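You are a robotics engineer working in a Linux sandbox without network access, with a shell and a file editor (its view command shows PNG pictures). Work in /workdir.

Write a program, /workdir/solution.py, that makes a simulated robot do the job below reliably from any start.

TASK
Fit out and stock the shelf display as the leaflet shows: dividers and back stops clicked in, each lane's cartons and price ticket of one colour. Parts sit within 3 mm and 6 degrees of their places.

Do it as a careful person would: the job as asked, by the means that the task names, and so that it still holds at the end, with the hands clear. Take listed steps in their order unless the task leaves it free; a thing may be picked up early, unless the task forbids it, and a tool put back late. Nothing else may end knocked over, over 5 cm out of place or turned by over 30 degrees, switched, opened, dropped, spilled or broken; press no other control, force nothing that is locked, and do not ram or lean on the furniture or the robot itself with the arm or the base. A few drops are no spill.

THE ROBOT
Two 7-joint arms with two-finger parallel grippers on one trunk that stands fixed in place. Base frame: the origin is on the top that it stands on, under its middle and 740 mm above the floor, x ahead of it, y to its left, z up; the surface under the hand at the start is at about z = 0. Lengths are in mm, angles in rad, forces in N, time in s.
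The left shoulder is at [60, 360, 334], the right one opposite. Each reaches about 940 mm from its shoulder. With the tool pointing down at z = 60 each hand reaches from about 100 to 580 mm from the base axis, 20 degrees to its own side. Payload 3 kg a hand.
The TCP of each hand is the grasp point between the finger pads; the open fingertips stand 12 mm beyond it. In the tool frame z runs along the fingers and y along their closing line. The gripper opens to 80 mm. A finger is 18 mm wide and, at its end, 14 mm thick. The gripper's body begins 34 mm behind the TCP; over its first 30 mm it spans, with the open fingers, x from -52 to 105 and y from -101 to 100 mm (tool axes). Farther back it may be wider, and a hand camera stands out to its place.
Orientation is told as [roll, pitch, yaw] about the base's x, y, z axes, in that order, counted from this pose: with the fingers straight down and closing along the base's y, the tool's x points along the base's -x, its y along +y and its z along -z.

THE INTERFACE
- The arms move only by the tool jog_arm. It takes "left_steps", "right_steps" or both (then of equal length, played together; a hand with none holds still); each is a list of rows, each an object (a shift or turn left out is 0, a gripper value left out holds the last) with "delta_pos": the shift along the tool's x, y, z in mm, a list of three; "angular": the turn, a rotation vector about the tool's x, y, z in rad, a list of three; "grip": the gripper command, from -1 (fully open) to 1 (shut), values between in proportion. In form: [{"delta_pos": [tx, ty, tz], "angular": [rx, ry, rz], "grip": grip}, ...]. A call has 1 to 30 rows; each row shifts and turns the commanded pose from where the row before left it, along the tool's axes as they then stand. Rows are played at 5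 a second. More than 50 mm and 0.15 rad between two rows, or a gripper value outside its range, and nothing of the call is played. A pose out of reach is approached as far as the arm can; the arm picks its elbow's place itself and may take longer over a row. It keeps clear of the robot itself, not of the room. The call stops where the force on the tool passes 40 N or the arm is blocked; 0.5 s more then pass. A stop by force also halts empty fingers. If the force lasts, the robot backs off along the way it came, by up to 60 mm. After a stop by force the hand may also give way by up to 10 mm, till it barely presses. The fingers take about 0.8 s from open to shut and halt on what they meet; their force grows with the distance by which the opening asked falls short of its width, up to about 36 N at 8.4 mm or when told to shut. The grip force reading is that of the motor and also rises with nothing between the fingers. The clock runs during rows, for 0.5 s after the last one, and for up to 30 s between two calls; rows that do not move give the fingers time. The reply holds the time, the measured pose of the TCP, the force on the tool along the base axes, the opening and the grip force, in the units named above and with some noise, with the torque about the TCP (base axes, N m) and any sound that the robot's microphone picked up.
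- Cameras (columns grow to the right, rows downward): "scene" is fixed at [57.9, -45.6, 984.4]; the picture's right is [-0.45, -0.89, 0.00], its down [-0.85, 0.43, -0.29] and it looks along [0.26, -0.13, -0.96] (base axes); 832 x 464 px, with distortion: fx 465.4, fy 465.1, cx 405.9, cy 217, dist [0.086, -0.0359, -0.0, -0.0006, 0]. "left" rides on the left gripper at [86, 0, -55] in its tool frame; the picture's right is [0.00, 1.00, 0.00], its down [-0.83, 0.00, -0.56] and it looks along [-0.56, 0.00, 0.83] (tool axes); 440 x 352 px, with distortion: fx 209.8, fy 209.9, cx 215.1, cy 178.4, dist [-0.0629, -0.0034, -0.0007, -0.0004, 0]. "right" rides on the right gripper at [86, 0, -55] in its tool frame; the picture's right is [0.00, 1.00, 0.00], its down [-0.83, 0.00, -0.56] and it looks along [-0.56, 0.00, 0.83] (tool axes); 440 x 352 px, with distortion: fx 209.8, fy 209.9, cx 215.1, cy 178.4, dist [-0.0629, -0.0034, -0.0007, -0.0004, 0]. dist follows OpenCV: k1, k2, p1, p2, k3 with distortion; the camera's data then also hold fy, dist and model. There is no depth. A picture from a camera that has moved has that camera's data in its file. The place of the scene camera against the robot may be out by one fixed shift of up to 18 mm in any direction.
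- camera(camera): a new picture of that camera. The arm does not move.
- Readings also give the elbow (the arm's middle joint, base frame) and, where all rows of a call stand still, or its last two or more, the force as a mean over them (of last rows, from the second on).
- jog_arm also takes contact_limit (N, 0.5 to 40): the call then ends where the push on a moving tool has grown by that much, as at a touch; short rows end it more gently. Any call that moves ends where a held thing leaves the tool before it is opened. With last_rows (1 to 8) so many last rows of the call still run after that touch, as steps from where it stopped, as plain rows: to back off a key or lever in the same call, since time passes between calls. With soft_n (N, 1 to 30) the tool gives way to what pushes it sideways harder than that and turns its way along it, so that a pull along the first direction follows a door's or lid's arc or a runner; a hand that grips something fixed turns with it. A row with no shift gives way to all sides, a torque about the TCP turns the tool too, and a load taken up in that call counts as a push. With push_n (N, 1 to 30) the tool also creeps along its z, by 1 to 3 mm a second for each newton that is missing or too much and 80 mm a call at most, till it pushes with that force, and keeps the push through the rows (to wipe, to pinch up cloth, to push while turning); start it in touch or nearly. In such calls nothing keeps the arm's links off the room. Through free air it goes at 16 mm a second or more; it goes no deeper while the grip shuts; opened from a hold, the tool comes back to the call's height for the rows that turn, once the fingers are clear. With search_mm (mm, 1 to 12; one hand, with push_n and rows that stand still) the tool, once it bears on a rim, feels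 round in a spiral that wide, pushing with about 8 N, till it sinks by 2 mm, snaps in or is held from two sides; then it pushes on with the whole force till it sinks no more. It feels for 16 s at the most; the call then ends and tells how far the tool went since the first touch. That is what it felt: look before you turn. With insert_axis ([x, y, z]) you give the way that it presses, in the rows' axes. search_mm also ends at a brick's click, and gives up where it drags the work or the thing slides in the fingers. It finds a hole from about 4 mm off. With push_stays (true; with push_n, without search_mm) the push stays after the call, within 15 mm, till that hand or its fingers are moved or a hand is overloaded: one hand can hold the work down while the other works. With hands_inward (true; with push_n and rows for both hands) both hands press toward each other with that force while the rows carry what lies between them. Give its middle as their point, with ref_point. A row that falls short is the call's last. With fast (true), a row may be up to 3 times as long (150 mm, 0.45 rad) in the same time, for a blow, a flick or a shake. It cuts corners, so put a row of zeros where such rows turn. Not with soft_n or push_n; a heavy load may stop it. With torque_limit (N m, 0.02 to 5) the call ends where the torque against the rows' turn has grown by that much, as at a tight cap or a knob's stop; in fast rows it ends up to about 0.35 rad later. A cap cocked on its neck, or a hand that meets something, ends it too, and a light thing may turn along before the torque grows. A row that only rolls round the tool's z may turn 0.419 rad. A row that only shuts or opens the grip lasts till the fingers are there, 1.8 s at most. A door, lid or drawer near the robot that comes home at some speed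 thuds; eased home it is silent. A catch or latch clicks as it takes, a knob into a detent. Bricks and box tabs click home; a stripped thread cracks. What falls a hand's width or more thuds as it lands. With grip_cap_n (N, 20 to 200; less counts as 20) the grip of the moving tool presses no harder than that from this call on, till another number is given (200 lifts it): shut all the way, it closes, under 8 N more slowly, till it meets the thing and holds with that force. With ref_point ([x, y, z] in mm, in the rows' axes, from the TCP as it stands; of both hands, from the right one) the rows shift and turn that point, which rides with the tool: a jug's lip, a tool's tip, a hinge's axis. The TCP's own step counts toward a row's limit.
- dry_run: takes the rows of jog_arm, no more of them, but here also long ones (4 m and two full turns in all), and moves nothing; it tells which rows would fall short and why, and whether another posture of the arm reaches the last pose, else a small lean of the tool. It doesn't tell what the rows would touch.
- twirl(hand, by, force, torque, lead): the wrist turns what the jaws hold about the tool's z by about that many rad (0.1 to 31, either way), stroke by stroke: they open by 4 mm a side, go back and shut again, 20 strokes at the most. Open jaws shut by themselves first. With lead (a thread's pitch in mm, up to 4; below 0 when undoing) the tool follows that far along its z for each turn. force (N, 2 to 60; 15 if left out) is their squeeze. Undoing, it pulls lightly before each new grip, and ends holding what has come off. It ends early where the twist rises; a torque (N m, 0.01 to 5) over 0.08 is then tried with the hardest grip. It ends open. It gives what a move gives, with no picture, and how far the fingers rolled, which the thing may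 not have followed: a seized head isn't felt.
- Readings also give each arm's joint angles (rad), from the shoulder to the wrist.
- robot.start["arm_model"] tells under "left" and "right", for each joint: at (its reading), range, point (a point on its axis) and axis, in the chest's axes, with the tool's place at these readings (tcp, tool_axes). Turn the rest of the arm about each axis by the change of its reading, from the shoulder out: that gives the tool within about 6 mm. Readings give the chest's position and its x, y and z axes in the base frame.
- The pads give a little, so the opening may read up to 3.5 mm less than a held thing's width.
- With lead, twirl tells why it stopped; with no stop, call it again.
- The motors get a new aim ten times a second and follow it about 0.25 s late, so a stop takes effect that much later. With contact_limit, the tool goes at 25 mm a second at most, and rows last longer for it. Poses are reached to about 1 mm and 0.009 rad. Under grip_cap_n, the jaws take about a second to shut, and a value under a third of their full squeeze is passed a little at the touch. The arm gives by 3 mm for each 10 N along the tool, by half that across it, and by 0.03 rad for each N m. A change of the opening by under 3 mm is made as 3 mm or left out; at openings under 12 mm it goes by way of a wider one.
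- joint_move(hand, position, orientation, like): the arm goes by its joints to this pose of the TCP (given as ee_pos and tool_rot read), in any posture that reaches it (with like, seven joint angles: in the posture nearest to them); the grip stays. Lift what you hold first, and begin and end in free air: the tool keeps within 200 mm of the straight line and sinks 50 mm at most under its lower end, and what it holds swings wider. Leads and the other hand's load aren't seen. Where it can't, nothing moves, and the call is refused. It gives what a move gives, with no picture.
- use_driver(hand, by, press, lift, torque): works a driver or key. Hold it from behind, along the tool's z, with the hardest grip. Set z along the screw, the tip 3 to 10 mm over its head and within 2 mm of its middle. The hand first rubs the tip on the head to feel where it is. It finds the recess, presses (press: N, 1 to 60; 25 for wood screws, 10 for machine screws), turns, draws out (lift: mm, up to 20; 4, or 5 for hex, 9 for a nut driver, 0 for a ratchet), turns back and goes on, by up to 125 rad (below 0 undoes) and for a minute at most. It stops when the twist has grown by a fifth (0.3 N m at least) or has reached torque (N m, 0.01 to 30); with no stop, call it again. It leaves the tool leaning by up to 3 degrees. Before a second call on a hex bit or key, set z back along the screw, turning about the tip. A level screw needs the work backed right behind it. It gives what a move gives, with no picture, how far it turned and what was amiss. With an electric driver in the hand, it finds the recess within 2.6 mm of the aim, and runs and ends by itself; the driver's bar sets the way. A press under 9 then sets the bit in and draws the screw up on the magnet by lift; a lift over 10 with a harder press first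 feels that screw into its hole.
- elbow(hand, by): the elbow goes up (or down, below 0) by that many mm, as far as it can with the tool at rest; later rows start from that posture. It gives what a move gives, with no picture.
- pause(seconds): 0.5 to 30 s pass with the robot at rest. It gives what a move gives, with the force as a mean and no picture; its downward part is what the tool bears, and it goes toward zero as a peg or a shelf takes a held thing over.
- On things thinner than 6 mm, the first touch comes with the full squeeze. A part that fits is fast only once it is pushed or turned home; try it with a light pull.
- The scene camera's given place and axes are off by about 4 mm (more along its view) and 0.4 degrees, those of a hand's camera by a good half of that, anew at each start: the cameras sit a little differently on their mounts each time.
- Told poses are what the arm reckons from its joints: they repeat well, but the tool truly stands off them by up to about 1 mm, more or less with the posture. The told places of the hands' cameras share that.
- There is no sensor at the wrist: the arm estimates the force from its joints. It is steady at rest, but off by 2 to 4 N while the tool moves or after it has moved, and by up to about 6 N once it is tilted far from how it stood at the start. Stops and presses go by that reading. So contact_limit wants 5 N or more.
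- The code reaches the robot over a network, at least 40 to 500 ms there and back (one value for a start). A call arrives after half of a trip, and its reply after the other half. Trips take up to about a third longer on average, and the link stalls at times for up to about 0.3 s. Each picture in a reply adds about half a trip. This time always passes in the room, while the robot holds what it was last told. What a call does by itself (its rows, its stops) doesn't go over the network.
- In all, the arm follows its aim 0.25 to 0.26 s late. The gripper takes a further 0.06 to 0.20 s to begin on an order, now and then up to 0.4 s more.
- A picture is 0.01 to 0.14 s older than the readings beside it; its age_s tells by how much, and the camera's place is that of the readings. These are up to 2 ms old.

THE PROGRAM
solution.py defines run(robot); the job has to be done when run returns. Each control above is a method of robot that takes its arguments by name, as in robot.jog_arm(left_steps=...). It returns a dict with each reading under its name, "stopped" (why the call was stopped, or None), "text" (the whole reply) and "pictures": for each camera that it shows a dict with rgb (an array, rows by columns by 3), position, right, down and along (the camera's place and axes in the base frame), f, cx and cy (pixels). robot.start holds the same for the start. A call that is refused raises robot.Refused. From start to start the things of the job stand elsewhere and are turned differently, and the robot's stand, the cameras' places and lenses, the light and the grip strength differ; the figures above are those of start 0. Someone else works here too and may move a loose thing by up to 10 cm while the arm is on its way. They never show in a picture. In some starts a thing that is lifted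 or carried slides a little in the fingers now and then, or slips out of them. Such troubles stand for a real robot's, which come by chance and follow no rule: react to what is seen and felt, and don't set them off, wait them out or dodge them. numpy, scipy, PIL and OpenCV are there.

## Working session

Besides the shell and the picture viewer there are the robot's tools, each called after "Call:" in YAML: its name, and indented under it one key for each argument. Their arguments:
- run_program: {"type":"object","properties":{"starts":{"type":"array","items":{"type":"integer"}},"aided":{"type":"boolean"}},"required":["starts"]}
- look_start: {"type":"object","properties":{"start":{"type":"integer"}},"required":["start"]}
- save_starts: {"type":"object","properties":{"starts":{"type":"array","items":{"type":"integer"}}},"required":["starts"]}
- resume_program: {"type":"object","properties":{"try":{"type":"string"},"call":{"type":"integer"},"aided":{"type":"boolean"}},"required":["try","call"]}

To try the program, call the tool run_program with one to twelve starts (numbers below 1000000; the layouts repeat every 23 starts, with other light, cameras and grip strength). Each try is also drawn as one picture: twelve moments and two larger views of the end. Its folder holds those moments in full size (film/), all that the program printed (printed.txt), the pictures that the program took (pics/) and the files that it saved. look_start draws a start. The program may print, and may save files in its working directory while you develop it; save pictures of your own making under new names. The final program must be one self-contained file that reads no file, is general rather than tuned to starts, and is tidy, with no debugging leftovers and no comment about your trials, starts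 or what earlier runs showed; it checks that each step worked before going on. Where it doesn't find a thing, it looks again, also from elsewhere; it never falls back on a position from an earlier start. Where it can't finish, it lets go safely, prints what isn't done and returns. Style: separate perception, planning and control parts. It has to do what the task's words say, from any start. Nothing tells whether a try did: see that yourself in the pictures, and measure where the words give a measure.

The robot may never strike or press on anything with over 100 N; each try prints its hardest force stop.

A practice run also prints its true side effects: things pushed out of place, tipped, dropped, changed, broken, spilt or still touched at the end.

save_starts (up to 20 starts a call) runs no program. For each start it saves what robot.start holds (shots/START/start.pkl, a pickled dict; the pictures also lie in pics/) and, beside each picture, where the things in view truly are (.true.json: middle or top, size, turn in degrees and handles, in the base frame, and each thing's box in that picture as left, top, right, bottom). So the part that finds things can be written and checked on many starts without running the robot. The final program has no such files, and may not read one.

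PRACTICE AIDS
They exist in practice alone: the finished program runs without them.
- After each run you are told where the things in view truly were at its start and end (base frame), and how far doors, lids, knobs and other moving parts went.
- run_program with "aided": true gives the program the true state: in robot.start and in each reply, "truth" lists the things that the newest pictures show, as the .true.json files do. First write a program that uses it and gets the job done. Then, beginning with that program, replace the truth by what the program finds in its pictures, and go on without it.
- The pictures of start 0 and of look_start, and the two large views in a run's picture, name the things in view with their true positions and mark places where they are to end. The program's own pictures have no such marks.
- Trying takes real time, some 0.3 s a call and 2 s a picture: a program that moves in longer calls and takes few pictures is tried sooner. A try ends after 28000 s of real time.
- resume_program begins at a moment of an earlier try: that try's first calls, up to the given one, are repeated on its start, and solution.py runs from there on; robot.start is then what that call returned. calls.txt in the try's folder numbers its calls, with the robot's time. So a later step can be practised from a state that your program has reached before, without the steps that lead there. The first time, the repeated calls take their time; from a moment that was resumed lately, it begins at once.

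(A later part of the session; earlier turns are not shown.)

```bash
cd /workdir; tail -3 /tmp/bash_jobs.1000/0af1c4e1b879/stderr; awk 'NF>3' /tmp/ev.txt | sed 's/orange /o/g; s/green /g/g; s/blue /b/g; s/carton/C/g; s/ticket/T/g; s/fence/F/g; s/divider/D/g; s/found //g' | awk '{k=$0; sub(/^[^ ]+ v[0-9]+ [0-9]+s /,"",k); if (k!=p) print; p=k}'
```

```text
real	9m46.407s
user	19m1.634s
sys	0m7.990s
0_344 v3 10s F:still lost LEFT F@0
0_430 v3 2s  LEFT F@0
0_680 v2 4s bT:d9 t138/0 LEFT F@0 T@0
0_743 v3 15s bT:still lost; gT:d2 t81/88 LEFT F@0 T@0
0_820 v3 5s  LEFT F@0
1_218 v3 7s stop:d999 t120/0 
1_526 v3 9s F:still lost LEFT F@1
1_573 v3 7s F:still lost LEFT F@0 F@0
1_591 v3 9s F:moved d275 t90/0 LEFT F@0 F@0
1_640 v3 4s  LEFT F@0 F@0
1_827 v3 8s gC:d1 t0/0 LEFT F@0 F@0
1_894 v3 13s oC:d1 t90/90 LEFT F@0 F@0
1_982 v2 1s  LEFT F@0 F@0
1_1278 v3 6s  LEFT F@14 F@1
1_1322 v3 4s bC:UNSEAT d2 t0/0 LEFT F@14 F@1
2_183 v3 9s stop:d999 t90/0 
2_217 v3 10s stop:d999 t92/0 
2_248 v3 10s stop:d999 t90/0 
2_365 v3 7s F:still lost LEFT F@0
2_451 v3 2s  LEFT F@0
2_477 v3 10s oC:d1 t0/0 LEFT F@0
2_671 v3 10s header:moved d1 t4/4; gC:d1 t86/86 LEFT F@0
2_715 v3 1s  LEFT F@0
2_742 v3 3s gC:moved d1 t87/86 LEFT F@0
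2_756 v3 4s  LEFT F@0
2_796 v3 13s header:moved d3 t0/4; oC:d1 t90/90 LEFT F@0
2_1257 v3 7s stop:moved d999 t90/0 LEFT F@0
2_1266 v3 10s  LEFT F@0
3_210 v3 8s stop:d999 t0/0 
3_377 v3 9s F:d1 t90/90 
3_407 v3 10s F:d1 t71/112 
3_487 v3 5s  LEFT F@112
3_502 v3 5s F:moved d2 t110/112 
3_805 v1 3s oC:d1 t0/0 
3_973 v3 8s oT:d571 t22/0 LEFT T@9
3_1031 v3 8s oT:d2 t0/9 
3_1048 v3 3s oT:still lost LEFT T@9
3_1067 v3 4s oT:found+seat d2 t0/9 
3_1107 v3 7s oT:moved d5 t0/9 
3_1139 v3 19s oT:moved d2 t0/9 
3_1168 v3 6s oT:moved d1 t9/9; gC:moved+seat d1 t0/0; oC:moved+seat d0 t0/0 
4_123 v3 15s D:d1 t90/90 
4_193 v3 8s stop:d999 t0/0 
4_347 v3 10s F:found+seat d1 t0/1 
4_380 v3 9s gT:moved d2 t0/14; F:d2 t100/103 LEFT F@1
4_493 v3 6s  LEFT F@0
4_890 v1 4s gT:d19 t90/38 LEFT F@0 T@38
4_965 v3 6s bC:moved d2 t0/0 LEFT F@0 T@38 header@6
4_975 v3 13s header:moved d1 t6/6 LEFT F@0 T@38
4_1365 v3 6s bC:UNSEAT d1 t0/0; bC:UNSEAT d1 t5/6; header:UNSEAT d3 t0/3 LEFT F@0 T@38
5_240 v3 10s stop:d999 t0/0 
5_465 v3 11s bC:d1 t90/90 
5_563 v3 18s oC:d0 t90/90 
5_763 v3 11s gC:d0 t0/0 
5_856 v3 17s oC:moved d1 t90/90 
5_987 v3 14s gT:d2 t0/9 
5_1103 v3 9s gT:moved+seat d0 t0/0 
5_1113 v3 8s gT:moved+seat d1 t0/0 
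10_173 v3 21s D:d77 t63/0 
10_188 v3 4s  LEFT D@63
10_247 v3 11s stop:d999 t0/0 
10_307 v3 13s stop:d999 t45/0 LEFT D@38
10_324 v3 11s stop:moved d999 t45/0 LEFT D@38
10_351 v3 13s stop:moved d1 t45/46 LEFT D@38
10_766 v3 13s stop:moved d999 t44/0 LEFT D@38
10_1004 v3 14s stop:moved d999 t135/0 
10_1017 v3 12s stop:moved d999 t46/0 
10_1027 v3 14s stop:moved d999 t51/0 
13_110 v3 20s D:d151 t92/0 
13_157 v3 10s D:moved d146 t92/0 
13_188 v3 12s D:moved d147 t92/0; stop:d999 t0/0 
13_417 v3 8s F:d1 t94/94 
13_427 v3 2s F:moved d1 t86/94 
13_497 v3 10s gC:d1 t0/0 
13_669 v3 12s oC:found+seat d2 t0/0 
13_722 v3 13s oC:d1 t179/0 
13_735 v3 2s oC:d21 t165/0 LEFT F@0 C@0
13_763 v3 2s oC:still lost LEFT F@0 C@0
13_796 v3 11s oC:found+seat d3 t0/0; bT:d1 t0/0 LEFT F@0
13_858 v3 12s oC:d1 t180/0 LEFT F@0
13_1198 v3 18s F:moved+seat d1 t0/0; bT:moved d1 t90/90; oC:found+seat d2 t0/0 
13_1292 v3 13s oC:found+seat d2 t0/0 LEFT F@0
13_2099 v3 18s oT:moved d1 t90/90; oC:found+seat d2 t0/0 LEFT F@0
13_2145 v3 9s bC:UNSEAT d6 t3/0; F:moved d3 t92/90; oC:found+seat d2 t0/0 LEFT F@0
13_2155 v2 4s oC:still lost LEFT F@0 C@0
13_2171 v3 10s bC:moved d3 t3/0; oC:found+seat d2 t0/0 LEFT F@0
13_2593 v3 18s bC:moved+seat d1 t0/0; gT:moved d2 t95/90; oC:found+seat d2 t0/0 LEFT F@0
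14_184 v3 9s stop:d999 t0/0 
14_402 v3 6s bC:d0 t0/0 
14_471 v3 10s gC:d0 t0/0 
14_504 v3 6s gC:d1 t0/0 
14_687 v3 4s oC:d0 t0/0 
14_787 v3 9s gT:still lost LEFT T@0
16_664 v3 13s F:moved d4 t0/14; stop:moved d999 t90/0; stop:d999 t90/0 
16_789 v3 14s gC:d1 t0/0 
16_849 v3 9s stop:d999 t90/0 
16_955 v3 6s F:moved d3 t0/14; bT:moved d0 t0/0; oT:moved d1 t0/0; F:moved d4 t0/14; gT:moved d3 t0/14 
16_995 v3 9s F:moved d4 t0/14; F:d1 t90/90 
16_1026 v3 15s bC:d0 t0/0 
16_1053 v3 10s F:d1 t90/90 
16_1549 v3 12s oC:found+seat d2 t0/0 
16_1630 v3 3s oC:still lost LEFT C@0
16_1717 v3 9s gT:moved d3 t0/14; oC:found+seat d2 t0/0 
16_2045 v3 14s gT:moved d1 t90/90; oC:d1 t180/0 
16_2156 v3 6s oC:found+seat d2 t0/0 
16_2248 v3 14s F:moved d1 t90/90; oC:found+seat d2 t0/0 
16_2364 v3 15s oC:found+seat d2 t0/0 
16_2443 v3 5s oC:still lost LEFT C@0
```

```bash
cd /workdir; cat > /tmp/a.py <<'EOF'
exec(open('/workdir/dev/load.py').read())
names=[l.split()[0] for l in open('/tmp/cases.txt') if l.split()[1]=='3']
rows=[]
for n in names[int(sys.argv[1])::2]:
    W,V,p,odd,T=case(n); w=Watch(W)
    for q in list(W.parts):
        if q.kind in (FENCE,TICKET) and is_upright(q.pose) and is_near(q.middle(),p,90):
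            c=[(np.linalg.norm(q.middle()-t['centre']),t['tilt']) for t in T if TN[q.kind.name] in t['name']]
            d,ti=min(c or [(99,0)])
            if d>7: continue
            q.pose=min(W.without([q]).sockets(q.kind),key=lambda s:misplacement(q.kind,s,q.pose)[0])
            a=w.locate(q,V,1.5); b=w.locate(q,V,5,True)
            L=[]
            for ang in (-.25,-.16,.16,.25):
                L.append(fit(q.edges,q.kind.boxes,q.pose@pose(turn=rot_x(ang)),V,(1.5,1.5,.06),others=W.things([q])).match)
            rows.append((n,q.kind.name,bool(q.seat),ti,a.match,a.seen,b.match,P(b.pose)[4],max(L),np.linalg.norm((q.middle()-p)[:2])))
pickle.dump(rows,open(f'/tmp/r{sys.argv[1]}.pkl','wb'))
EOF
export OMP_NUM_THREADS=1; python3 /tmp/a.py 0 & (sleep 1; python3 /tmp/a.py 1); wait; python3 - <<'EOF'
import pickle,numpy as np
R=pickle.load(open('/tmp/r0.pkl','rb'))+pickle.load(open('/tmp/r1.pkl','rb'))
for r in R:
    if 3<r[3]<170: print(r[0],r[1],r[2],'true',r[3],'near %.2f n%d far %.2f tilt %.0f lean %.2f d%.0f'%r[4:])
for k in('fence','ticket'):
  for s in(False,True):
    A=np.array([r[4:] for r in R if r[1]==k and r[2]==s and r[3]<=3 and r[5]>=30])
    print(k,s,len(A),'near',np.percentile(A[:,0],[0,5,50]).round(2),'tilt',np.percentile(A[:,3],[50,90,97,100]).round(1),'far lead',np.percentile(A[:,2]-A[:,0],[50,95,100]).round(2),'lean lead',np.percentile(A[:,4]-A[:,0],[50,90,97,100]).round(2))
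EOF
```

```text
28_2_796 fence True true 5 near 0.68 n112 far 0.78 tilt 7 lean 0.70 d220
28_2_1266 fence True true 6 near 0.75 n250 far 0.82 tilt 1 lean 0.76 d52
28_3_1139 ticket False true 9 near 0.19 n134 far 0.56 tilt 1 lean 0.47 d105
28_3_1168 ticket False true 9 near 0.44 n219 far 0.72 tilt 9 lean 0.73 d4
28_16_789 fence False true 14 near 0.21 n203 far 0.67 tilt 14 lean 0.64 d174
28_16_1026 fence False true 14 near 0.22 n179 far 0.71 tilt 5 lean 0.72 d162
28_16_1026 ticket False true 14 near 0.43 n204 far 0.82 tilt 11 lean 0.76 d144
28_16_1596 ticket False true 14 near 0.37 n74 far 0.87 tilt 9 lean 0.85 d196
28_16_1630 ticket False true 14 near 0.42 n205 far 0.73 tilt 3 lean 0.77 d88
28_2_1257 fence True true 6 near 0.72 n221 far 0.82 tilt 5 lean 0.80 d92
28_2_1278 fence True true 6 near 0.83 n123 far 0.87 tilt 1 lean 0.81 d146
28_2_1537 fence True true 6 near 0.53 n92 far 0.79 tilt 7 lean 0.72 d229
28_3_1107 ticket False true 9 near 0.58 n118 far 0.77 tilt 7 lean 0.75 d88
28_3_1154 ticket False true 9 near 0.27 n148 far 0.60 tilt 2 lean 0.62 d81
28_4_380 ticket False true 14 near 0.34 n216 far 0.58 tilt 8 lean 0.58 d47
28_16_664 fence False true 14 near 0.18 n253 far 0.71 tilt 6 lean 0.69 d51
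28_16_849 fence False true 14 near 0.19 n253 far 0.78 tilt 14 lean 0.78 d61
28_16_995 fence False true 14 near 0.22 n251 far 0.69 tilt 6 lean 0.68 d108
28_16_995 ticket False true 14 near 0.63 n216 far 0.83 tilt 11 lean 0.82 d112
28_16_1053 ticket False true 14 near 0.52 n167 far 0.83 tilt 12 lean 0.79 d154
28_16_1549 ticket False true 14 near 0.38 n215 far 0.82 tilt 13 lean 0.72 d203
28_16_1717 ticket False true 14 near 0.03 n216 far 0.09 tilt 2 lean 0.07 d48
fence False 47 near [0.56 0.66 0.72] tilt [0.9 1.8 2.1 2.2] far lead [0.   0.04 0.05] lean lead [-0.45 -0.35 -0.28 -0.24]
fence True 104 near [0.54 0.66 0.8 ] tilt [1.3 3.3 4.  8.9] far lead [0.01 0.08 0.09] lean lead [-0.3  -0.17 -0.13 -0.01]
ticket False 96 near [0.31 0.59 0.71] tilt [1.2 2.8 5.2 5.8] far lead [0.02 0.13 0.45] lean lead [-0.17 -0.06  0.08  0.24]
ticket True 51 near [0.37 0.46 0.59] tilt [1.9 4.9 6.  6.7] far lead [0.02 0.14 0.25] lean lead [-0.16 -0.09  0.01  0.19]
```

```bash
cd /workdir; cat > /tmp/b.py <<'EOF'
import pickle,numpy as np
o={**pickle.load(open('/tmp/ev0.pkl','rb')),**pickle.load(open('/tmp/ev1.pkl','rb'))}
for kind in ('carton','ticket','fence','divider','back stop'):
    T=[];F=[]
    for n,v in o.items():
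        c=[d for d in v['dbg'] if d[0]==kind and d[3]>=30 and d[6] and -8<d[5]<4.5]
        sc=lambda d:d[2]*(d[4] if d[1]!='white' else 1)
        t=[d for d in c if d[7]<4 or kind=='back stop']; 
        f=[d for d in c if d[7]>25] if kind!='back stop' else [d for d in c if np.linalg.norm(d[9][:3]-max(t,key=sc)[9][:3])>70]
        if t: d=max(t,key=sc); T.append((sc(d),d[3],d[4],n[3:]))
        if f: d=max(f,key=sc); F.append((sc(d),d[3],d[4],n[3:]+str(d[9][[0,1,4]].astype(int))))
    print(kind,'TRUE',len(T),' '.join('%.2f/n%d/a%.1f/%s'%t for t in sorted(T)[:7])); print('    FALSE',' '.join('%.2f/n%d/a%.1f/%s'%t for t in sorted(F)[::-1][:8]))
EOF
python3 /tmp/b.py
```

```text
carton TRUE 40 0.36/n354/a0.6/13_858 0.37/n184/a0.6/13_2099 0.37/n334/a0.6/13_2593 0.38/n336/a0.6/13_1813 0.39/n512/a0.6/2_796 0.39/n501/a0.6/5_589 0.43/n141/a1.0/4_975
    FALSE 0.51/n61/a1.0/16_1717[235  63  48] 0.48/n36/a0.9/13_796[259 -39  66] 0.30/n149/a0.7/13_1604[250 -84  34] 0.23/n405/a0.6/16_2364[223   9  13] 0.22/n58/a0.8/13_2171[153 -28  98] 0.21/n182/a0.6/16_2156[235   6  21] 0.17/n260/a0.5/16_1611[227  13  26] 0.16/n185/a0.5/1_496[-81  98  90]
ticket TRUE 12 -0.02/n181/a-0.0/3_973 0.19/n129/a0.3/3_1031 0.22/n143/a0.3/0_680 0.28/n272/a0.4/13_1198 0.30/n273/a0.6/13_2099 0.34/n238/a0.5/13_796 0.36/n214/a0.8/5_987
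    FALSE 0.25/n64/a0.5/3_973[713 269  22] 0.16/n166/a0.6/5_987[554  17  59] 0.16/n115/a0.5/0_743[547  23  65] 0.14/n154/a0.4/3_1031[487 -13  79] 0.12/n100/a0.4/13_2593[ 522 -153   96] 0.01/n77/a0.0/3_1048[486   6  90] 0.00/n95/a0.0/13_796[ 276 -174  101] -0.00/n72/a-1.0/4_890[ 130 -595    0]
fence TRUE 15 0.65/n258/a0.4/4_347 0.68/n171/a-0.8/2_477 0.69/n254/a-0.1/1_526 0.70/n253/a-0.2/0_344 0.71/n252/a-0.3/2_365 0.71/n169/a-0.6/1_591 0.71/n254/a-0.3/1_573
    FALSE 0.66/n77/a-0.6/13_1198[249 -87   3] 0.55/n78/a0.8/3_377[266  61  91] 0.54/n232/a0.5/1_591[ 353 -131   90] 0.46/n195/a0.6/13_417[ 210 -419    0] 0.46/n187/a0.7/16_1053[ 190 -232    0] 0.44/n243/a0.7/3_407[305 -73  90] 0.42/n222/a0.6/1_526[ 249 -225   90] 0.41/n63/a0.6/1_573[  66 -277    0]
divider TRUE 1 0.81/n540/a1.0/4_123
    FALSE 0.88/n248/a1.0/13_157[243 -13  92] 0.86/n495/a1.0/13_110[244 -11  92] 0.74/n540/a1.0/10_173[ 358 -153   62] 0.17/n355/a0.2/4_123[ 391 -336    0]
back stop TRUE 23 0.04/n246/a0.3/2_1537 0.40/n483/a0.9/10_1004 0.40/n566/a0.9/2_1278 0.42/n384/a1.0/2_1266 0.47/n519/a1.0/2_183 0.50/n499/a0.9/2_217 0.50/n635/a1.0/3_284
    FALSE -0.01/n306/a-0.0/2_1278[ 540 -200  124] -0.01/n56/a-0.3/5_240[ 203 -141    0] -0.02/n45/a-0.6/14_184[307  22   0] -0.02/n185/a-0.6/4_193[ 350 -311    0] -0.04/n486/a-0.6/2_248[ 341 -139    0] -0.04/n386/a-0.6/2_183[ 338 -204    0] -0.04/n292/a-0.6/10_324[ 339 -199    0] -0.04/n301/a-0.6/10_351[ 339 -202    0]
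```

```bash
cd /workdir; cat > /tmp/ed.py <<'EOF'
exec(open('dev/sub.py').read())
sub('e_workplace.py','''    def supports(self, part, fine=True):
        """All that a part could rest on."""
        return self.room()[:1] + LEAFLET_BOXES.at(self.leaflet) + self.things([part], fine)

    def could_rest(self, part, where):
        """Whether a part at this pose would neither float nor be sunk in something."""
        return abs(part.kind.boxes.at(where).gap(self.supports(part))) < 4.5
''','''    def solid(self, without=()):
        """The bench, the leaflet, the boards' plates and the parts."""
        plates = Boxes.joined(board.plate.at(where) for board, where in self.boards.items())
        return self.room()[:1] + LEAFLET_BOXES.at(self.leaflet) + plates + self.things([*without, *self.boards])

    def could_rest(self, part, where):
        """Whether a part at this pose would neither be sunk in something nor float."""
        boxes, solid = part.kind.boxes.at(where), self.solid([part])
        return boxes.gap(solid) > -4.5 and boxes.gap(solid + self.things([part])) < 4.5
''')
sub('e_zwatch.py','''FOUND = 0.15  # the least score of a part that is found anew
''','''FOUND = 0.3  # the least score of a part that is found anew
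''','''    """A part's fit, and how well the colours bear it out; that is 0 for pale parts."""
    tint: float
''','''    """A part's fit, how well the colours bear it out (0 for white parts), and a score from all the evidence."""
    tint: float
    score: float
''','''    def locate(self, part, views, doubt, free=False):
        """Fits a part near its known pose; only a `free` fit changes its height and its tilt."""
        kind, where, others = part.kind, part.pose, self.place.things([part])
''','''    def locate(self, part, views, doubt, free=False, lean=0.0):
        """Fits a part near its known pose; only a `free` fit changes its height and its tilt."""
        kind, where, others = part.kind, part.pose @ pose(turn=rot_x(lean)), self.place.things([part])
''','''        tint = 0.0 if part.colour == "white" else agreement(views, kind, part.colour, where, others)
        return Sighting(where, found.match, found.seen, tint)

    def review(self, part, views, doubt=1.5):
        """A sighting of a part as it is thought to rest, unless it is seen much better in some other way."""
        near, far = self.locate(part, views, doubt), self.locate(part, views, 5.0, free=True)
        return far if far.is_above(near.match + 0.15) and self.place.could_rest(part, far.pose) else near
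''','''        tint = 0.0 if part.colour == "white" else agreement(views, kind, part.colour, where, others)
        trust = 0.64 if part.colour == "white" else ramp(tint, 0, 0.5)
        return Sighting(where, found.match, found.seen, tint, trust * found.match * found.seen / (found.seen + 60))

    def review(self, part, views, doubt=1.5):
        """A sighting of a part as it is thought to rest, unless it is seen much better in some other way."""
        near = self.locate(part, views, doubt)
        leans = (0.0, -0.2, 0.2) if part.kind in (FENCE, TICKET) and is_upright(part.pose) else (0.0,)
        far = [self.locate(part, views, 2.5 if lean else 5.0, True, lean) for lean in leans]
        far = [one for one in far if one.is_above(near.match + 0.15) and self.place.could_rest(part, one.pose)]
        return max(far, key=lambda one: one.match, default=near)
''','''self.review(part, views, 1.5 if part.seat else 6.0)''','''self.review(part, views, 6.0 if part.is_loose() else 1.5)''',
'''        """Notes a part where it is seen. One that needs no click and sits right in an open seat counts as seated."""''',
'''        """Notes a part where it is seen; a carton that stands well within an open seat counts as seated."""''',
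'''            if part in place.candidates(seat) and not (part.kind.clicks or has_strayed(part.kind, place.base @ seat.pose, where)):
                place.note(part, place.base @ seat.pose, seat)''','''            home = place.base @ seat.pose
            if part.kind is CARTON and part in place.candidates(seat) and not differ(CARTON, home, where, 1.8, 0.06):
                place.note(part, home, seat)''',
'''                to_beat = 1.3 * doubtful[part].match * doubtful[part].tint if part in doubtful else 0.0
                if score > max(to_beat, FOUND * (1 + (part in unseen))):''','''                if score > max(1.3 * doubtful[part].score if part in doubtful else 0.0, FOUND + 0.1 * (part in unseen)):''',
'''    return differ(kind, home, where, *((4.2, 0.14) if kind.rim or is_rough else (2.7, 0.09)))''','''    return differ(kind, home, where, 4.2 if kind.rim or is_rough else 2.7, 0.14 if is_rough else 0.095)''')
s=open('src/e_zwatch.py').read()
a=s.index('        place, rated = self.place, []'); b=s.index('DEBUG = []')
s=s[:a]+'''        place = self.place
        alike = Boxes.joined(part.boxes() for part in place.parts if part.colour == colour).grown(2.0)
        masked = [view.without(alike + LEAFLET_TILES.at(place.leaflet) if colour == "white" else alike) for view in views]
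        flat = [where for _, where in find_loose(masked, kind, colour, kind.rests, place.floor_at, place.things())[:4]]
        found = [self.review(Part(kind, colour, where), views) for where in flat + place.sockets(kind) * may_have_fallen]
        for spot in likely_spots(masked, colour, place.is_open_ground(MAP_POINTS)) if may_have_fallen else ():
            found += [self.locate(Part(kind, colour, where), views, 4.0, free=True)
                      for where in tumbled_poses(masked, kind, colour, spot, place.solid())]
        stranger = Part(kind, colour, None)
        DEBUG.extend((kind, colour, one, one.score, place.could_rest(stranger, one.pose), place.is_open_ground(apply(one.pose, kind.middle))) for one in found)
        return separate([(one.score, one.pose) for one in found
                         if place.could_rest(stranger, one.pose) and place.is_open_ground(apply(one.pose, kind.middle))], kind)


'''+s[b:]
s=s.replace('''    """A lying part's outline leaves open which end is its top; its print tells."""
    if part.kind.heading and not is_upright(where) and print_lead(views, part.kind, part.colour, where, others) < -0.02:
        return where @ part.kind.upside_down
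    return where
''','''    """A block's outline leaves open which end is its top: the upper one, unless its print tells otherwise."""
    kind = part.kind
    if len(kind.likenesses) == 1:
        return where
    lead = print_lead(views, kind, part.colour, where, others) if kind.heading and abs(where[2, 2]) < 0.9 else where[2, 2]
    return where @ kind.upside_down if lead < -0.02 else where
''')
open('src/e_zwatch.py','w').write(s)
EOF
python3 /tmp/ed.py; sed -n '/^def camera_pose/,$p' src/f_motion.py | head -40; cat src/g_tasks.py
```

```text
def camera_pose(eye, heading, tilt):
    """A camera that looks down, tilted toward a heading, with the fingers on that side."""
    return pose(eye, rot_z(heading) @ rot_y(-tilt) @ np.array([[0.0, 1, 0], [1, 0, 0], [0, 0, -1]]))


def cameras_round(point, distance, heading):
    """Camera poses that show a point clear of the fingers, those nearest to the heading first."""
    for turn in (0, 0.35, -0.35, 0.7, -0.7):
        for tilt in (0.55, 0.35, 0.8):
            back = rot_z(heading + turn) @ rot_y(-tilt + 0.1) @ Z
            yield camera_pose(point + distance * back, heading + turn, tilt)


# =============================================================================
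# PLANNING: what to do next
# =============================================================================

SHORT_DRAG, WIDEST_TURN = 43.0, 0.35  # a board stays well within 5 cm and 30 degrees of how it stood, if it can
WORTH_A_DRAG = 15.0
MOST_MOVES = 8  # of one part, before it is no longer moved just to get it into the open
FRICTION_LEVER = 0.71  # the mean lever of a plate's friction on the bench, as a share of half its diagonal
# The room that the palm needs round the base and round a ticket, and that which the base's cartons take from it.
ROOM_ROUND_BASE = Boxes.spanning((-202, 202, -25, 45, 84, 150), (-170, 170, -120, 120, 84, 150))
ROOM_ROUND_TICKET = Boxes.spanning((-103, 103, -25, 25, 0, 150))
STOCK = Boxes.spanning((-91, 91, -57, 15, 0, 150))


def next_carry(place, seats):
    """The next carry toward filling the seats: for the first seat that can be served, with the handiest part.

    What has fallen onto the base is taken off it first."""
    for part in place.riders(BASE):
        if not is_upright(part.pose) and (carry := carry_away(place, part)):
            return carry
    for seat in seats:
        best = None
        for part in place.candidates(seat):
            best = route(place, part, seat, best.cost if best else np.inf) or best
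        if best:
            return best
    for seat in seats:
        for part in place.candidates(seat):
            carry = clearing_carry(place, part, seat)
            if carry:
                return carry
    return None


def way_to_leave(place, hold):
    """A station and an access for a part as it is now held: its target if possible, else anywhere safe."""
    part, target, grasp = hold.part, hold.target, hold.true_grasp()

    def planned():
        where = place.boards[target.board] @ target.on_board if target.board else target.where
        return [Station(place, part, where @ like, 0.0, target.seat, target.rim) for like in part.kind.likenesses
                if hold.tries < 4 and is_vacant(place, part, where)]

    def laid_down():
        poses = [pose(turn=rot_z(yaw) @ TOOL_DOWN) @ hold.pose for yaw in np.arange(8) * np.pi / 4]
        return [Station(place, part, shifted(where, (*spot, -part.kind.boxes.at(where).corners()[..., 2].min())))
                for spot in bench_spots(place, part, 3) for where in poses]

    def trial(station):
        _, (access,) = yield from accesses(station.cost, [(station, hold.hand, grasp, False)])
        yield station, access

    for stations in (planned, lambda: resting_stations(place, part) if hold.tries < 7 else [], laid_down):
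        found = cheapest(map(trial, stations()), OUT_OF_REACH_COST)
        if found:
            return found
    return None


def carry_away(place, part, points=()):
    """A carry that puts a part down in the open as it is, well away from these points."""
    source, spots = Station(place, part, part.pose), bench_stations(place, part, part.pose, 4, points)
    return (best_carry(place, source, spots, 8.0) or best_carry(place, source, spots, more=rough_grasps(part))
            if part.moves < MOST_MOVES else None)


def rescue(place, seats):
    """A carry that gets a needed part out of a spot from which it has no way to its seat."""
    needed = (part for seat in seats for part in place.candidates(seat)
              if any(best_access(end, False) for end in seat_stations(place, part, seat)))
    return next((carry for part in dict.fromkeys(needed) if (carry := carry_away(place, part, [part.middle()]))), None)


def clearing_carry(place, part, seat):
    """A carry that takes a loose part out of the way between another part and its seat."""
    points = [part.middle(), apply(place.base @ seat.pose, part.kind.middle)]

    def distance(other):
        return min(np.linalg.norm(other.middle() - point) for point in points)

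    near = sorted((other for other in place.parts if other is not part and other.is_loose() and distance(other) < 190),
                  key=distance)
    if near and route(place.without(near), part, seat):
        culprits = (other for other in near if route(place.without([other]), part, seat))
        for other in itertools.chain(culprits, near):
            if carry := carry_away(place, other, points):
                return carry
    return None


def crampedness(place, board, where):
    """By how many mm the work on a board at this pose would lack room: at an arm's foot, or for the hand's palm."""
    def near_foot(spot, needed):
        return max(needed - min(np.linalg.norm(spot[:2, 3] - SHOULDER[hand][:2]) for hand in HANDS), 0)

    def hemmed_in(room, around):
        return 2 * max(8 - room.gap(around), 0)

    if board is BASE:
        seats = [near_foot(where @ seat.pose, 230 if seat.pose[1, 3] < -30 else 205) for seat in place.open_seats(SEATS)]
        around = LEAFLET_BOXES.at(place.leaflet) + TRUNK
        return np.linalg.norm(seats) + hemmed_in(ROOM_ROUND_BASE.at(where), around)
    spots = [where @ inverse(place.boards[board]) @ part.pose for part in place.fixtures(board) if part.kind is TICKET]
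    return np.linalg.norm([near_foot(spot, 180) + hemmed_in(ROOM_ROUND_TICKET.at(spot), STOCK.at(place.base))
                           for spot in spots])


def drawback(place, board, where):
    """What speaks against a pose of a board: lack of room, and how far it is from where it stood."""
    distance, angle = apart(place.homes[board], where)
    if distance > board.leeway or angle > WIDEST_TURN:
        return np.inf
    return crampedness(place, board, where) + 20 * angle + 0.5 * max(distance - SHORT_DRAG, 0)


def dragged(board, where, point, shift, steps=10):
    """The poses that a board slides through when one of its points is drawn along a straight line."""
    poses, radius = [where], FRICTION_LEVER * np.linalg.norm(board.plate.half[0, :2])
    for _ in range(steps):
        lever = poses[-1][:3, :3] @ (point - board.plate.middle[0]) * (1, 1, 0)
        turn = np.cross(lever, shift / steps) / (radius ** 2 + lever @ lever)
        poses.append(moved(poses[-1], np.concatenate([shift / steps, turn]), apply(poses[-1], point)))
    return poses


def drag_options(place, board, limit):
    """Ways to slide a board that leave it less cramped, the best first: a grip, the poses, and the parts in the way."""
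    start, riders = place.boards[board], place.riders(board)
    loose = [part for part in place.parts if not place.board_under(part.middle())]
    around = place.room()[1:] + place.things([board] + riders + loose)
    room = min(board.plate.at(start).gap(around), 6.0) - 0.5
    grips = [Station(place, Part(kind, kind.colours[0], start @ spot), start @ spot) for kind, spot in board.handles]
    options = []
    for grip in (grip for grip in grips if best_access(grip, True, 7.0)):
        for heading, length in itertools.product(np.arange(24) * np.pi / 12, range(13, int(board.leeway) + 20, 7)):
            poses = dragged(board, start, grip.on_board[:3, 3], length * rot_z(heading) @ X)
            cost = drawback(place, board, poses[-1]) + 0.1 * length
            swept = Boxes.joined(board.plate.at(where) for where in poses[2::2])
            if cost < limit and swept.gap(around) > room:
                blockers = [part for part in loose if swept.gap(part.boxes()) < 8]
                options.append((cost + WORTH_A_DRAG * len(blockers), grip, poses, blockers))
    return [option[1:] for option in sorted(options, key=lambda option: option[0]) if option[0] < limit]


def boxes_in_a_ticket(place, board):
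    """Whether a ticket on this board will be hard to take once the cartons stand on the base."""
    later = place.without([part for part in place.parts if part.kind is not TICKET])
    later.parts += [Part(CARTON, seat.colour(place.lanes), place.base @ seat.pose, seat) for seat in SEATS if seat.kind is CARTON]
    return any(part.kind is TICKET and not best_access(Station(later, part, part.pose), True, 5.0)
               for part in place.fixtures(board))


def drags(place, board, gain):
    """Carries that slide a board so as to gain this much, or that first clear its way, each with its outcome."""
    for grip, poses, blockers in drag_options(place, board, drawback(place, board, place.boards[board]) - gain)[:40]:
        after = place.without(blockers).after_move(board, poses[-1])
        carry = best_carry(place, grip, [Station(after, grip.part, poses[-1] @ grip.on_board)], 12.0)
        if carry and not blockers:
            yield replace(carry, slide=poses), after
        elif carry and (carry := carry_away(place, blockers[0], apply(poses[-1], board.plate.corners()[0]))):
            yield carry, after


def early_drag(place):
    """A carry toward getting a cramped board into the open while it can still be gripped; None if none is called for."""
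    cramped = (board for board, where in place.boards.items() if crampedness(place, board, where) > WORTH_A_DRAG
               and (board is BASE or boxes_in_a_ticket(place, board)))
    return next((carry for board in cramped for carry, _ in drags(place, board, WORTH_A_DRAG)), None)


def freeing_drag(place, seats):
    """A carry toward sliding a board to where one of the seats can be served."""
    cramped = (board for board, where in place.boards.items() if crampedness(place, board, where) > 0)
    return next((carry for board in cramped for carry, after in itertools.islice(drags(place, board, -WORTH_A_DRAG), 5)
                 if any(route(after, part, seat) for seat in seats for part in after.candidates(seat))), None)
```

```bash
cd /workdir; cat src/g_grasps.py src/g_routes.py
```

```text
# =============================================================================
# PLANNING: grasps, and how a hand gets to a part or to its place
# =============================================================================

HEADROOM = 32.0  # how far a travelling hand or load stays above the parts
TAKING_PLAY = 2.5  # the least room between an open finger and a part that is to be taken
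OUT_OF_REACH_COST = 20.0
TIP_ROOM = 0.7  # between the fingertips and what a flat part lies on
NUDGE = 1.2  # how far an opening finger may push a part in the next lane
# Ways up from a grasp: the heading from the line away from the shoulder, the length along it, and the tool's outward lean.
SLANTS = [(0, 0, 0), (0, 70, 0), (0, 60, -0.35), (0, 70, 0.35), (0, 100, -0.6), (0, 130, 0.6), (np.pi, 70, 0),
          *[(turn, length, lean) for length, lean in ((70, 0), (70, -0.4), (140, 0)) for turn in (1.3, -1.3)]]


@dataclass(eq=False)
class Grasp:
    """The tool's pose in a part's frame, the part's width there, and its `span` if it stands askew between the pads.

    Only a firm grasp puts a part into its seat."""
    tool: np.ndarray
    width: float
    span: float
    cost: float
    firm: bool


def pinches(kind, axis, width, tips, leans, cost=0.0, toward=-Z, skew=0.0, firm=True):
    """Grasps with the fingertips at these points, leaning about their closing line by some degrees from a direction.

    Those that leave the pads too little to hold, or bring the palm against the part, are left out."""
    found = []
    for tip, lean, closing in itertools.product(tips, np.radians(leans), (axis, -axis)):
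        along = rot_of(lean * axis) @ toward
        axes = np.column_stack([np.cross(closing, along), closing, along])
        tool = pose(np.array(tip) - FINGER_REACH * along, axes)
        pads = [apply(tool, PAD_POINTS + side * (width / 2 - 0.5) * Y) for side in (-1, 1)]
        held = min((kind.boxes.distance(pad).min(1) < 0).sum() for pad in pads)
        if held >= 15 and PALM.at(tool).gap(kind.boxes) > 2:
            tool = pose(turn=rot_z(skew)) @ tool
            span = 2 * np.abs(kind.boxes.at(inverse(tool)).corners()[..., 1]).max() if skew else width
            found.append(Grasp(tool, width, span, cost + abs(lean) + 25 / held, firm))
    return found


def both_ways(*values):
    return sorted({side * value for value in values for side in (-1, 1)}, key=abs)


def flat_pinches(kind, axis, width, spot, normal):
    """Grasps of a flat part's edges, for when it lies on either face."""
    depth = kind.size @ normal / 2 - TIP_ROOM
    return [grasp for side in (-1, 1) for grasp in
            pinches(kind, axis, width, [spot - side * depth * normal], [0], toward=-side * normal, firm=False)]


def divider_grasps(kind):
    leans = both_ways(0, 15, 30, 40)
    return (pinches(kind, X, 7, [(0, 9, 31)], leans) + pinches(kind, X, 7, [(0, 28, 33), (0, -14, 27)], leans, 0.6)
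            + pinches(kind, X, 7, [(0, 58, 34), (0, -45, 20)], both_ways(0, 10, 25), 1.0, firm=False)
            + flat_pinches(kind, Z, 50, np.array([0, 55, 25]), X))


def stop_grasps(kind):
    return (pinches(kind, Y, 4, [(0, -15, 42)], both_ways(0, 15, 30, 45))
            + pinches(kind, Y, 4, [(x, -15, 46) for x in (-9, 0, 9)], both_ways(0, 15, 30), 0.8)
            + pinches(kind, X, 36, [(0, y, 50) for y in (-20, -15, -10)], both_ways(0, 20), 1.0, firm=False)
            + pinches(kind, X, 36, [(0, y, 3) for y in (-4, 4, 9)], both_ways(0, 15, 30), toward=-Y, firm=False)
            + pinches(kind, X, 36, [(0, -9.3, 7.7)], [45], 1.0, toward=-Y, firm=False)
            + pinches(kind, X, 36, [(0, -2, 9)], (-10, -30, -50), toward=Y, firm=False)
            + [grasp for side in (-1, 1) for grasp in
               pinches(kind, Z, 6, [(6 * side, 7, 3)], [0], toward=-side * X, firm=False)])


def fence_grasps(kind):
    leans = both_ways(0, 8, 15, 30, 45)
    return (pinches(kind, Y, 3, [(0, 0, 21), (0, 0, 27)], leans)
            + pinches(kind, Y, 3, [(x, 0, 25) for x in (-13, 13)], leans, 0.6)
            + pinches(kind, X, 44, [(0, 0, 24)], leans)
            + pinches(kind, X, 44, [(0, y, 30) for y in (-5, 0, 5)], leans, 0.4)
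            + flat_pinches(kind, X, 44, np.array([0, 0, 10]), Y))


def carton_grasps(kind):
    leans = both_ways(0, 8, 15, 30, 45, 60)
    return (pinches(kind, X, 50, [(0, 0, 54)], leans) + pinches(kind, X, 50, [(0, 0, 61)], leans, 0.2)
            + pinches(kind, X, 50, [(0, 0, 67)], leans, 0.6) + pinches(kind, X, 50, [(0, 0, 72.7)], leans, 1.0)
            + pinches(kind, X, 50, [(0, y, z) for y, z in ((-8, 68), (8, 68), (-9, 75), (9, 75))], leans, 1.2)
            + pinches(kind, Y, 34, [(0, 0, 62)], leans, 0.2) + pinches(kind, Y, 34, [(0, 0, 69)], leans, 0.8)
            + pinches(kind, Y, 34, [(x, 0, 64) for x in (-15, 15)], leans, 0.7))


def ticket_grasps(kind):
    leans = both_ways(0, 4, 8, 14, 22, 30, 40, 50, 58)
    return (pinches(kind, X, 48, [(0, 0, 16), (0, 0, 22)], leans)
            + pinches(kind, X, 48, [(0, y, z) for y in (-4, 4) for z in (17, 22)], leans, 0.5)
            + pinches(kind, Y, 3, [(0, 0, 16)], both_ways(0, 15, 30))
            + flat_pinches(kind, X, 48, np.array([0, 0, 7]), Y))


def clip_grasps(kind):
    return pinches(kind, Y, 10, [(0, 0, 1.5)], [0]) + pinches(kind, X, 26, [(0, 0, 1.5)], [0], 0.3)


GRASPS = {DIVIDER: divider_grasps(DIVIDER), STOP: stop_grasps(STOP), FENCE: fence_grasps(FENCE),
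          CARTON: carton_grasps(CARTON), TICKET: ticket_grasps(TICKET),
          HEADER: pinches(HEADER, Y, 4, [(0, 0, 106)], both_ways(0, 15, 30)),
          **{kind: pinches(kind, Y, kind.size[1], [(0, 0, max(1.5, kind.size[2] - 14))], [0]) for kind, _ in BASE.handles},
          **{kind: clip_grasps(kind) for kind, _ in TRAY.handles}}


def rough_grasps(part):
    """Grasps that go by how a part happens to lie; they serve to get it out of a tight spot."""
    kind, down, found = part.kind, -part.pose[2, :3], []
    corners = kind.boxes.corners().reshape(-1, 3) - kind.middle
    for axis, width in zip(np.eye(3), kind.size):
        if width < FULL_OPENING - 10 and abs(axis @ down) < 0.4:
            toward = unit(down - (axis @ down) * axis)
            across = np.cross(axis, toward)
            top, bottom, reach = (corners @ toward).min(), (corners @ toward).max(), (corners @ across).max()
            depths = {min(top + depth, bottom - floor - TIP_ROOM) for depth in (6, 11, 17, 26) for floor in (0, BOARD)}
            for share in both_ways(0, 0.4, 0.8):
                tips = [kind.middle + depth * toward + share * reach * across for depth in depths]
                found += pinches(kind, axis, width, tips, both_ways(0, 20, 40, 55), 1 + abs(share), toward, firm=False)
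    return found + (skew_grasps(kind) if kind is CARTON and is_upright(part.pose) else [])


@functools.cache
def skew_grasps(kind):
    """Grasps of a standing block that turn it square between the pads, or hold it by two opposite corners."""
    skews = [(X, 50, both_ways(0.17, 0.35)), (Y, 34, both_ways(0.17, 0.35, 0.52, 0.7, np.arctan2(50, 34)))]
    return [grasp for axis, width, turns in skews for skew in turns for lean in both_ways(15, 30, 45, 60)
            for depth in (0, 8) for grasp in
            pinches(kind, axis, width, [z * Z + depth * np.sign(lean) * np.cross(Z, axis) for z in (50, 58)], [lean],
                    2.5 + abs(skew), skew=skew, firm=False)]


@dataclass
class Access:
    """How a hand gets down to a grasp: tool poses from over the `height` on, and postures for the first of them."""
    hand: str
    grasp: Grasp
    opening: float
    height: float
    tools: list
    joints: np.ndarray
    costs: np.ndarray

    @property
    def cost(self):
        return self.costs[0]


class Station:
    """A pose at which a part can be taken or left, with what stands round it.

    `rim` is the height of the socket or clip there, and `cost` that of the part's further way."""

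    def __init__(self, place, part, where, cost=0.0, seat=None, rim=0.0):
        self.part, self.where, self.cost, self.seat, self.rim = part, where, cost, seat, rim
        self.board = place.board_under(apply(where, part.kind.middle))
        self.on_board = inverse(place.boards[self.board]) @ where if self.board else None
        self.room = place.room()
        self.fine = self.room + place.things([part]) + FOOT_ROOM
        beside = [other for other in place.parts if other.seat and other.kind is part.kind and not part.kind.clicks]
        self.snug = (self.room + place.things([part] + beside) + FOOT_ROOM
                     + Boxes.joined(other.boxes() for other in beside).grown(-NUDGE * X))
        self.coarse = self.room + place.things([part], fine=False)
        self.spaces = {hand: Space(hand, self.coarse, PARKED) for hand in HANDS}
        self.failures = Counter(hand for hand, spot in place.out_of_reach if np.linalg.norm(spot - where[:3, 3]) < 20)
        self.finger_room = functools.cache(self._finger_room)
        self.postures = functools.cache(self._postures)
        self.access = functools.cache(self._access)

    def _finger_room(self, grasp):
        """The widest useful opening that fits there, and what the tightness costs."""
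        tool = self.where @ grasp.tool
        palm_room = PALM.at(tool).gap(self.fine) if tool[2, 2] < -0.45 else 0
        if palm_room > 2:
            tool = tool if grasp.firm else shifted(tool, Z)
            for play, room in ((7, 1.5), (5, 1.5), (3.5, 1.5), (TAKING_PLAY, 1), (1.6, 0), (1.2, 0)):
                opening = min(grasp.span + 2 * play, FULL_OPENING)
                nudges = play < 1.5
                if finger_boxes(opening).at(tool).gap(self.snug if nudges else self.fine) > room:
                    return opening, 1.0 / play + nudges + 1.5 * np.exp(-palm_room / 4)
        return 0.0, np.inf

    def _postures(self, hand, grasp):
        return self.spaces[hand].rated_postures([self.where @ grasp.tool], near_work=True)

    def least_cost(self, hand, grasp, taking):
        """A cost that the access with this hand and grasp will not fall below."""
        opening, tightness = self.finger_room(grasp) if grasp.firm or not self.seat else (0.0, np.inf)
        if opening < grasp.span + 2 * TAKING_PLAY * taking:
            return np.inf
        return tightness + self.postures(hand, grasp)[1].min(initial=np.inf) + OUT_OF_REACH_COST * self.failures[hand]

    def _ways_up(self, hand, grasp, opening):
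        """Chains of tool poses: straight up, or else slanting off, as near the arm's own foot or at full stretch."""
        tool = self.where @ grasp.tool
        body = hand_boxes(opening) + self.part.kind.boxes.at(inverse(grasp.tool))
        outward = unit((tool[:3, 3] - SHOULDER[hand]) * (1, 1, 0))
        for (turn, length, lean), height in itertools.product(SLANTS, (TALLEST_PART, TALLEST_LOOSE)):
            top = moved(tool, np.concatenate([length * rot_z(turn) @ outward, lean * np.cross(Z, outward)]))
            top = shifted(top, (height + HEADROOM - body.at(top).corners()[..., 2].min()) * Z)
            lows = [[shifted(tool, low * Z)] for low in (35, 55, 85) if low < top[2, 3] - tool[2, 3]]
            detour = 0.003 * length + abs(lean) + 0.8 * (height < TALLEST_PART)
            yield height, [[tool, *low, top] for low in (lows if length else [[]])], detour

    def _is_free(self, tools, grasp, opening):
        load = self.part.kind.boxes.at(inverse(grasp.tool))
        for tool in spaced(tools, 15)[1:]:
            aside = np.linalg.norm(tool[:2, 3] - tools[0][:2, 3]) > 1
            if (PALM.at(tool).gap(self.fine) < 2 + 3 * aside
                    or finger_boxes(opening).at(tool).gap(self.snug) < 4 * aside
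                    or load.at(tool).gap(self.coarse if aside else self.room) < 1 + 5 * aside):
                return False
        return hand_boxes(opening).at(tools[-1]).gap(self.fine) > 15

    def _access(self, hand, grasp):
        opening, tightness = self.finger_room(grasp)
        start, least = self.postures(hand, grasp)
        found, extra = [], tightness + OUT_OF_REACH_COST * self.failures[hand]
        for height, chains, detour in self._ways_up(hand, grasp, opening):
            for tools in chains:
                joints, costs = self.spaces[hand].rated_postures(spaced(tools, 50), near_work=True, start=start[:30:2])
                if not len(joints):
                    break
                if self._is_free(tools, grasp, opening):
                    found.append(Access(hand, grasp, opening, height, tools[::-1], joints, costs + extra + detour))
                    break
            if found and (found[-1].cost < least[0] + extra + 1.2 or len(found) > 2):
                break
        return min(found, key=lambda access: access.cost, default=None)


# =============================================================================
# PLANNING: from where a part is to its place, by way of regrasps if need be
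# =============================================================================

USUAL_COST = 1.3  # of an access
REGRASP_COST = 4.0
MISHAP_COST = 2.0
STAND_OFF = 70.0  # how far a hand stands back from the other before and after a handover


@dataclass
class Handover:
    """Where a part is passed on in the air, with the postures of the giving hand and of the one that stands off."""
    where: np.ndarray
    giver: np.ndarray
    taker: np.ndarray
    cost: float


@dataclass
class Carry:
    """A part's way from one station to another: in one grasp, from hand to hand, or as the handle of a sliding board."""
    cost: float
    source: Station
    take: Access
    target: Station
    leave: Access
    handover: Handover = None
    slide: list = None


@dataclass
class Hold:
    """A part in a hand: its pose in the tool's frame, the grasp in which it was taken, and where it is to go."""
    part: Part
    hand: str
    pose: np.ndarray
    grasp: Grasp
    target: Station
    tries: int = 0
    misses: int = 0

    def has_slid(self):
        return apart(inverse(self.pose), self.grasp.tool)[0] > 3.0

    def boxes(self):
        return self.part.kind.boxes.at(self.pose)

    def true_grasp(self):
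        return replace(self.grasp, tool=inverse(self.pose))


def cheapest(trials, limit=np.inf):
    """Each trial yields rising costs and at last its plan; the cheapest goes on, and those far on are favoured."""
    queue = [(0.0, 0, k, trial) for k, trial in enumerate(trials)]
    while queue:
        _, stage, k, trial = heapq.heappop(queue)
        found = next(trial, np.inf)
        if not isinstance(found, float):
            return found
        if found < limit:
            heapq.heappush(queue, (found - 0.25 * stage, stage + 1, k, trial))
    return None


def accesses(cost, ends):
    """A trial of the accesses (station, hand, grasp, taking), quick checks first; returns the cost and the accesses."""
    costs, found = [USUAL_COST] * len(ends), []
    yield cost + sum(costs)
    for k, (station, hand, grasp, taking) in enumerate(ends):
        costs[k] = float(station.least_cost(hand, grasp, taking))
        yield cost + sum(costs)
    for k, (station, hand, grasp, _) in enumerate(ends):
        found.append(station.access(hand, grasp))
        costs[k] = float(found[-1].cost) if found[-1] else np.inf
        yield cost + sum(costs)
    return cost + sum(costs), found


def mishap_cost(part, hand, grasp):
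    """What has gone wrong with a part counts against that hand, and most against grasps like the one that it used."""
    return float(sum(MISHAP_COST * count * (0.3 + 0.7 * (apart(grasp.tool, used.tool)[1] < 0.3))
                     for (side, used), count in part.mishaps.items() if side == hand and count))


def direct_trial(source, target, hand, grasp, backward):
    order = -1 if backward else 1
    ends = [(source, hand, grasp, True), (target, hand, grasp, False)]
    cost = grasp.cost + target.cost + mishap_cost(source.part, hand, grasp)
    cost, found = yield from accesses(cost, ends[::order])
    take, leave = found[::order]
    yield Carry(cost, source, take, target, leave)


def backed(tool, distance):
    return tool @ pose(-distance * Z)


@functools.cache
def handover_room(given, taken):
    """The least gap between two hands that pass a part on in these grasps."""
    giver, taker = (hand_boxes(grasp.width + 14) for grasp in (given, taken))
    return min(min(giver.at(given.tool).gap(taker.at(backed(taken.tool, back))),
                   giver.at(backed(given.tool, back)).gap(taker.at(taken.tool))) for back in (0, 15, 35, STAND_OFF))


def find_handover(place, kind, hand, given, taken):
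    """A handover from `hand` to the other, low over the bench, with both tools slanting down toward the part."""
    obstacles = place.room(TALLEST_PART)
    ahead, toward = given.tool[:3, 2], taken.tool[:3, 2]
    across = unit(ahead - toward) * (1 if hand == "right" else -1)
    up = -unit(ahead + toward)
    level = np.array([np.cross(across, up), across, up])
    hands = Boxes.joined(hand_boxes(grasp.width + 14).at(grasp.tool) for grasp in (given, taken)) + kind.boxes
    found = []
    for (x, y), yaw, tilt in itertools.product(((400, 0), (400, -120), (330, -50)), (0, 0.5, -0.5), (0, 0.4, -0.4)):
        where = pose((x, y, 0), rot_z(yaw) @ rot_y(tilt) @ level)
        where = shifted(where, (TALLEST_PART + HEADROOM + 10 - hands.at(where).corners()[..., 2].min()) * Z)
        giving, taking = where @ given.tool, where @ taken.tool
        if hands.at(where).gap(obstacles) < 25:
            continue
        givers, first = Space(hand, obstacles, PARKED).rated_postures([backed(giving, STAND_OFF), giving], margin=15)
        if len(givers):
            takers, second = Space(other_hand(hand), obstacles, givers[0]).rated_postures(
                spaced([taking, backed(taking, STAND_OFF)], 35), near_work=True, margin=15)
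            if len(takers):
                found.append(Handover(where, givers[0], takers[0], first[0] + second[0]))
                if found[-1].cost < 2:
                    break
    return min(found, key=lambda handover: handover.cost, default=None)


def passed_trial(place, source, target, hand, given, taken):
    ends = [(source, hand, given, True), (target, other_hand(hand), taken, False)]
    cost = REGRASP_COST + given.cost + taken.cost + target.cost + mishap_cost(source.part, hand, given)
    cost, (take, leave) = yield from accesses(cost + 1.0, ends)
    handover = handover_room(given, taken) > 6 and find_handover(place, source.part.kind, hand, given, taken)
    if handover:
        yield cost + handover.cost / 2 - 1.0
        yield Carry(cost + handover.cost / 2 - 1.0, source, take, target, leave, handover)


def best_carry(place, source, targets, limit=np.inf, backward=False, more=()):
    """The cheapest carry to any of the targets. A part that lies may go from hand to hand, which sets it upright."""
    grasps = [grasp for grasp in (*GRASPS[source.part.kind], *more) if (source.where @ grasp.tool)[2, 2] < -0.45]
    trials = [direct_trial(source, target, hand, grasp, backward) for target in targets for grasp in grasps
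              for hand in HANDS]
    if not is_upright(source.where):
        upright = [grasp for grasp in GRASPS[source.part.kind] if grasp.firm and grasp.cost < 1.2]
        trials += [passed_trial(place, source, target, hand, given, taken) for target in targets for given in grasps
                   for taken in upright if is_upright(target.where) and given.tool[:3, 2] @ taken.tool[:3, 2] < 0.3
                   for hand in HANDS]
    return cheapest(trials, limit)


def best_access(station, taking, limit=np.inf):
    def trial(hand, grasp):
        _, (access,) = yield from accesses(grasp.cost, [(station, hand, grasp, taking)])
        yield access

    return cheapest((trial(hand, grasp) for grasp in GRASPS[station.part.kind] for hand in HANDS), limit)


def is_vacant(place, part, where):
    """Whether no other loose part stands where this one would."""
    others = Boxes.joined(other.boxes() for other in place.parts if other is not part and not other.seat)
    return part.kind.boxes.at(where).gap(others) > 0


def seat_stations(place, part, seat):
    return [Station(place, part, place.base @ seat.pose @ like, 0.3 * k, seat, part.kind.rim)
            for k, like in enumerate(part.kind.likenesses) if is_vacant(place, part, place.base @ seat.pose)]


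def bench_spots(place, part, count, away=()):
    """Free spots on the bench with the most room round them, preferring those that both hands reach."""
    spots = grid_of(np.arange(160, place.ahead - 110, 15.0), np.arange(place.right + 120, place.left(), 15.0), [8.0])
    around = place.room()[1:] + place.things([part], fine=False) + FOOT_ROOM
    room = around.distance(spots).min(-1) - part.kind.size[:2].max() / 2
    reach = np.array([np.linalg.norm((spots - SHOULDER[hand])[:, :2], axis=1) for hand in HANDS])
    awkward = (np.maximum(reach - 680, 0) + np.maximum(290 - reach, 0)).clip(0, 150).sum(0)
    merit = np.where(room > 20, np.minimum(room, 70) - 0.3 * awkward, -np.inf)
    for point in away:
        merit[np.linalg.norm((spots - point)[:, :2], axis=1) < 170] = -np.inf
    found = []
    while len(found) < count and merit.max(initial=-np.inf) > -np.inf:
        found.append(spots[merit.argmax(), :2])
        merit[np.linalg.norm(spots[:, :2] - found[-1], axis=1) < 100] = -np.inf
    return found


def bench_stations(place, part, rest, count, away=()):
    """Spots on the bench for a part that is tilted as in the pose `rest`."""
    rest = shifted(rest, -np.append(apply(rest, part.kind.middle)[:2], part.kind.boxes.at(rest).corners()[..., 2].min()))
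    return [Station(place, part, flat_pose(*spot, yaw) @ rest) for spot in bench_spots(place, part, count, away)
            for yaw in np.arange(0, 2 * np.pi / (len(part.kind.likenesses) if is_upright(rest) else 1), np.pi / 4)]


def resting_stations(place, part):
    """Where a part can wait between two carries."""
    kind = part.kind
    lying = [] if is_upright(part.pose) else bench_stations(place, part, kind.rest_of(part.pose), 2)
    if kind in (CARTON, STOP):
        return lying + bench_stations(place, part, np.eye(4), 4)
    clips = [Station(place, part, where @ stand @ like, 1.0, rim=CLIP_HEIGHT) for board, where in place.boards.items()
             for held, stand in board.stands if held.size[:2].min() == kind.size[:2].min() for like in kind.likenesses]
    slots = [Station(place, part, place.base @ seat.pose @ like, rim=TICKET.rim) for seat in place.open_seats(SEATS)
             if kind in (FENCE, TICKET) and seat.kind is TICKET for like in kind.likenesses]
    return lying + [station for station in clips + slots if is_vacant(place, part, station.where)
                    and (part not in place.parts or misplacement(kind, station.where, part.pose)[0] > 10)]


def waypoints(place, part, targets, limit=np.inf):
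    """Ever more resting stations from which a part gets on to the targets: in one carry, then in two."""
    waiting, ends = resting_stations(place, part), list(targets)
    for _ in range(2):
        onward = [(rest, best_carry(place, rest, ends, limit - REGRASP_COST - 2, backward=True)) for rest in waiting]
        waiting = [rest for rest, carry in onward if not carry]
        for rest, carry in onward:
            if carry:
                rest.cost += REGRASP_COST + carry.cost
                ends.append(rest)
        yield ends[len(targets):]


def route(place, part, seat, limit=np.inf):
    """The first carry of a part's cheapest way to its seat, with the cost of the whole way; None if there is none."""
    source, targets = Station(place, part, part.pose), seat_stations(place, part, seat)
    best = best_carry(place, source, targets, limit)
    limit = best.cost if best else limit
    if limit > REGRASP_COST + 5 and best_access(source, True) and any(best_access(end, False) for end in targets):
        for rests in waypoints(place, part, targets, limit):
            best = best_carry(place, source, rests, limit) or best
            if best:
                break
    return best
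```

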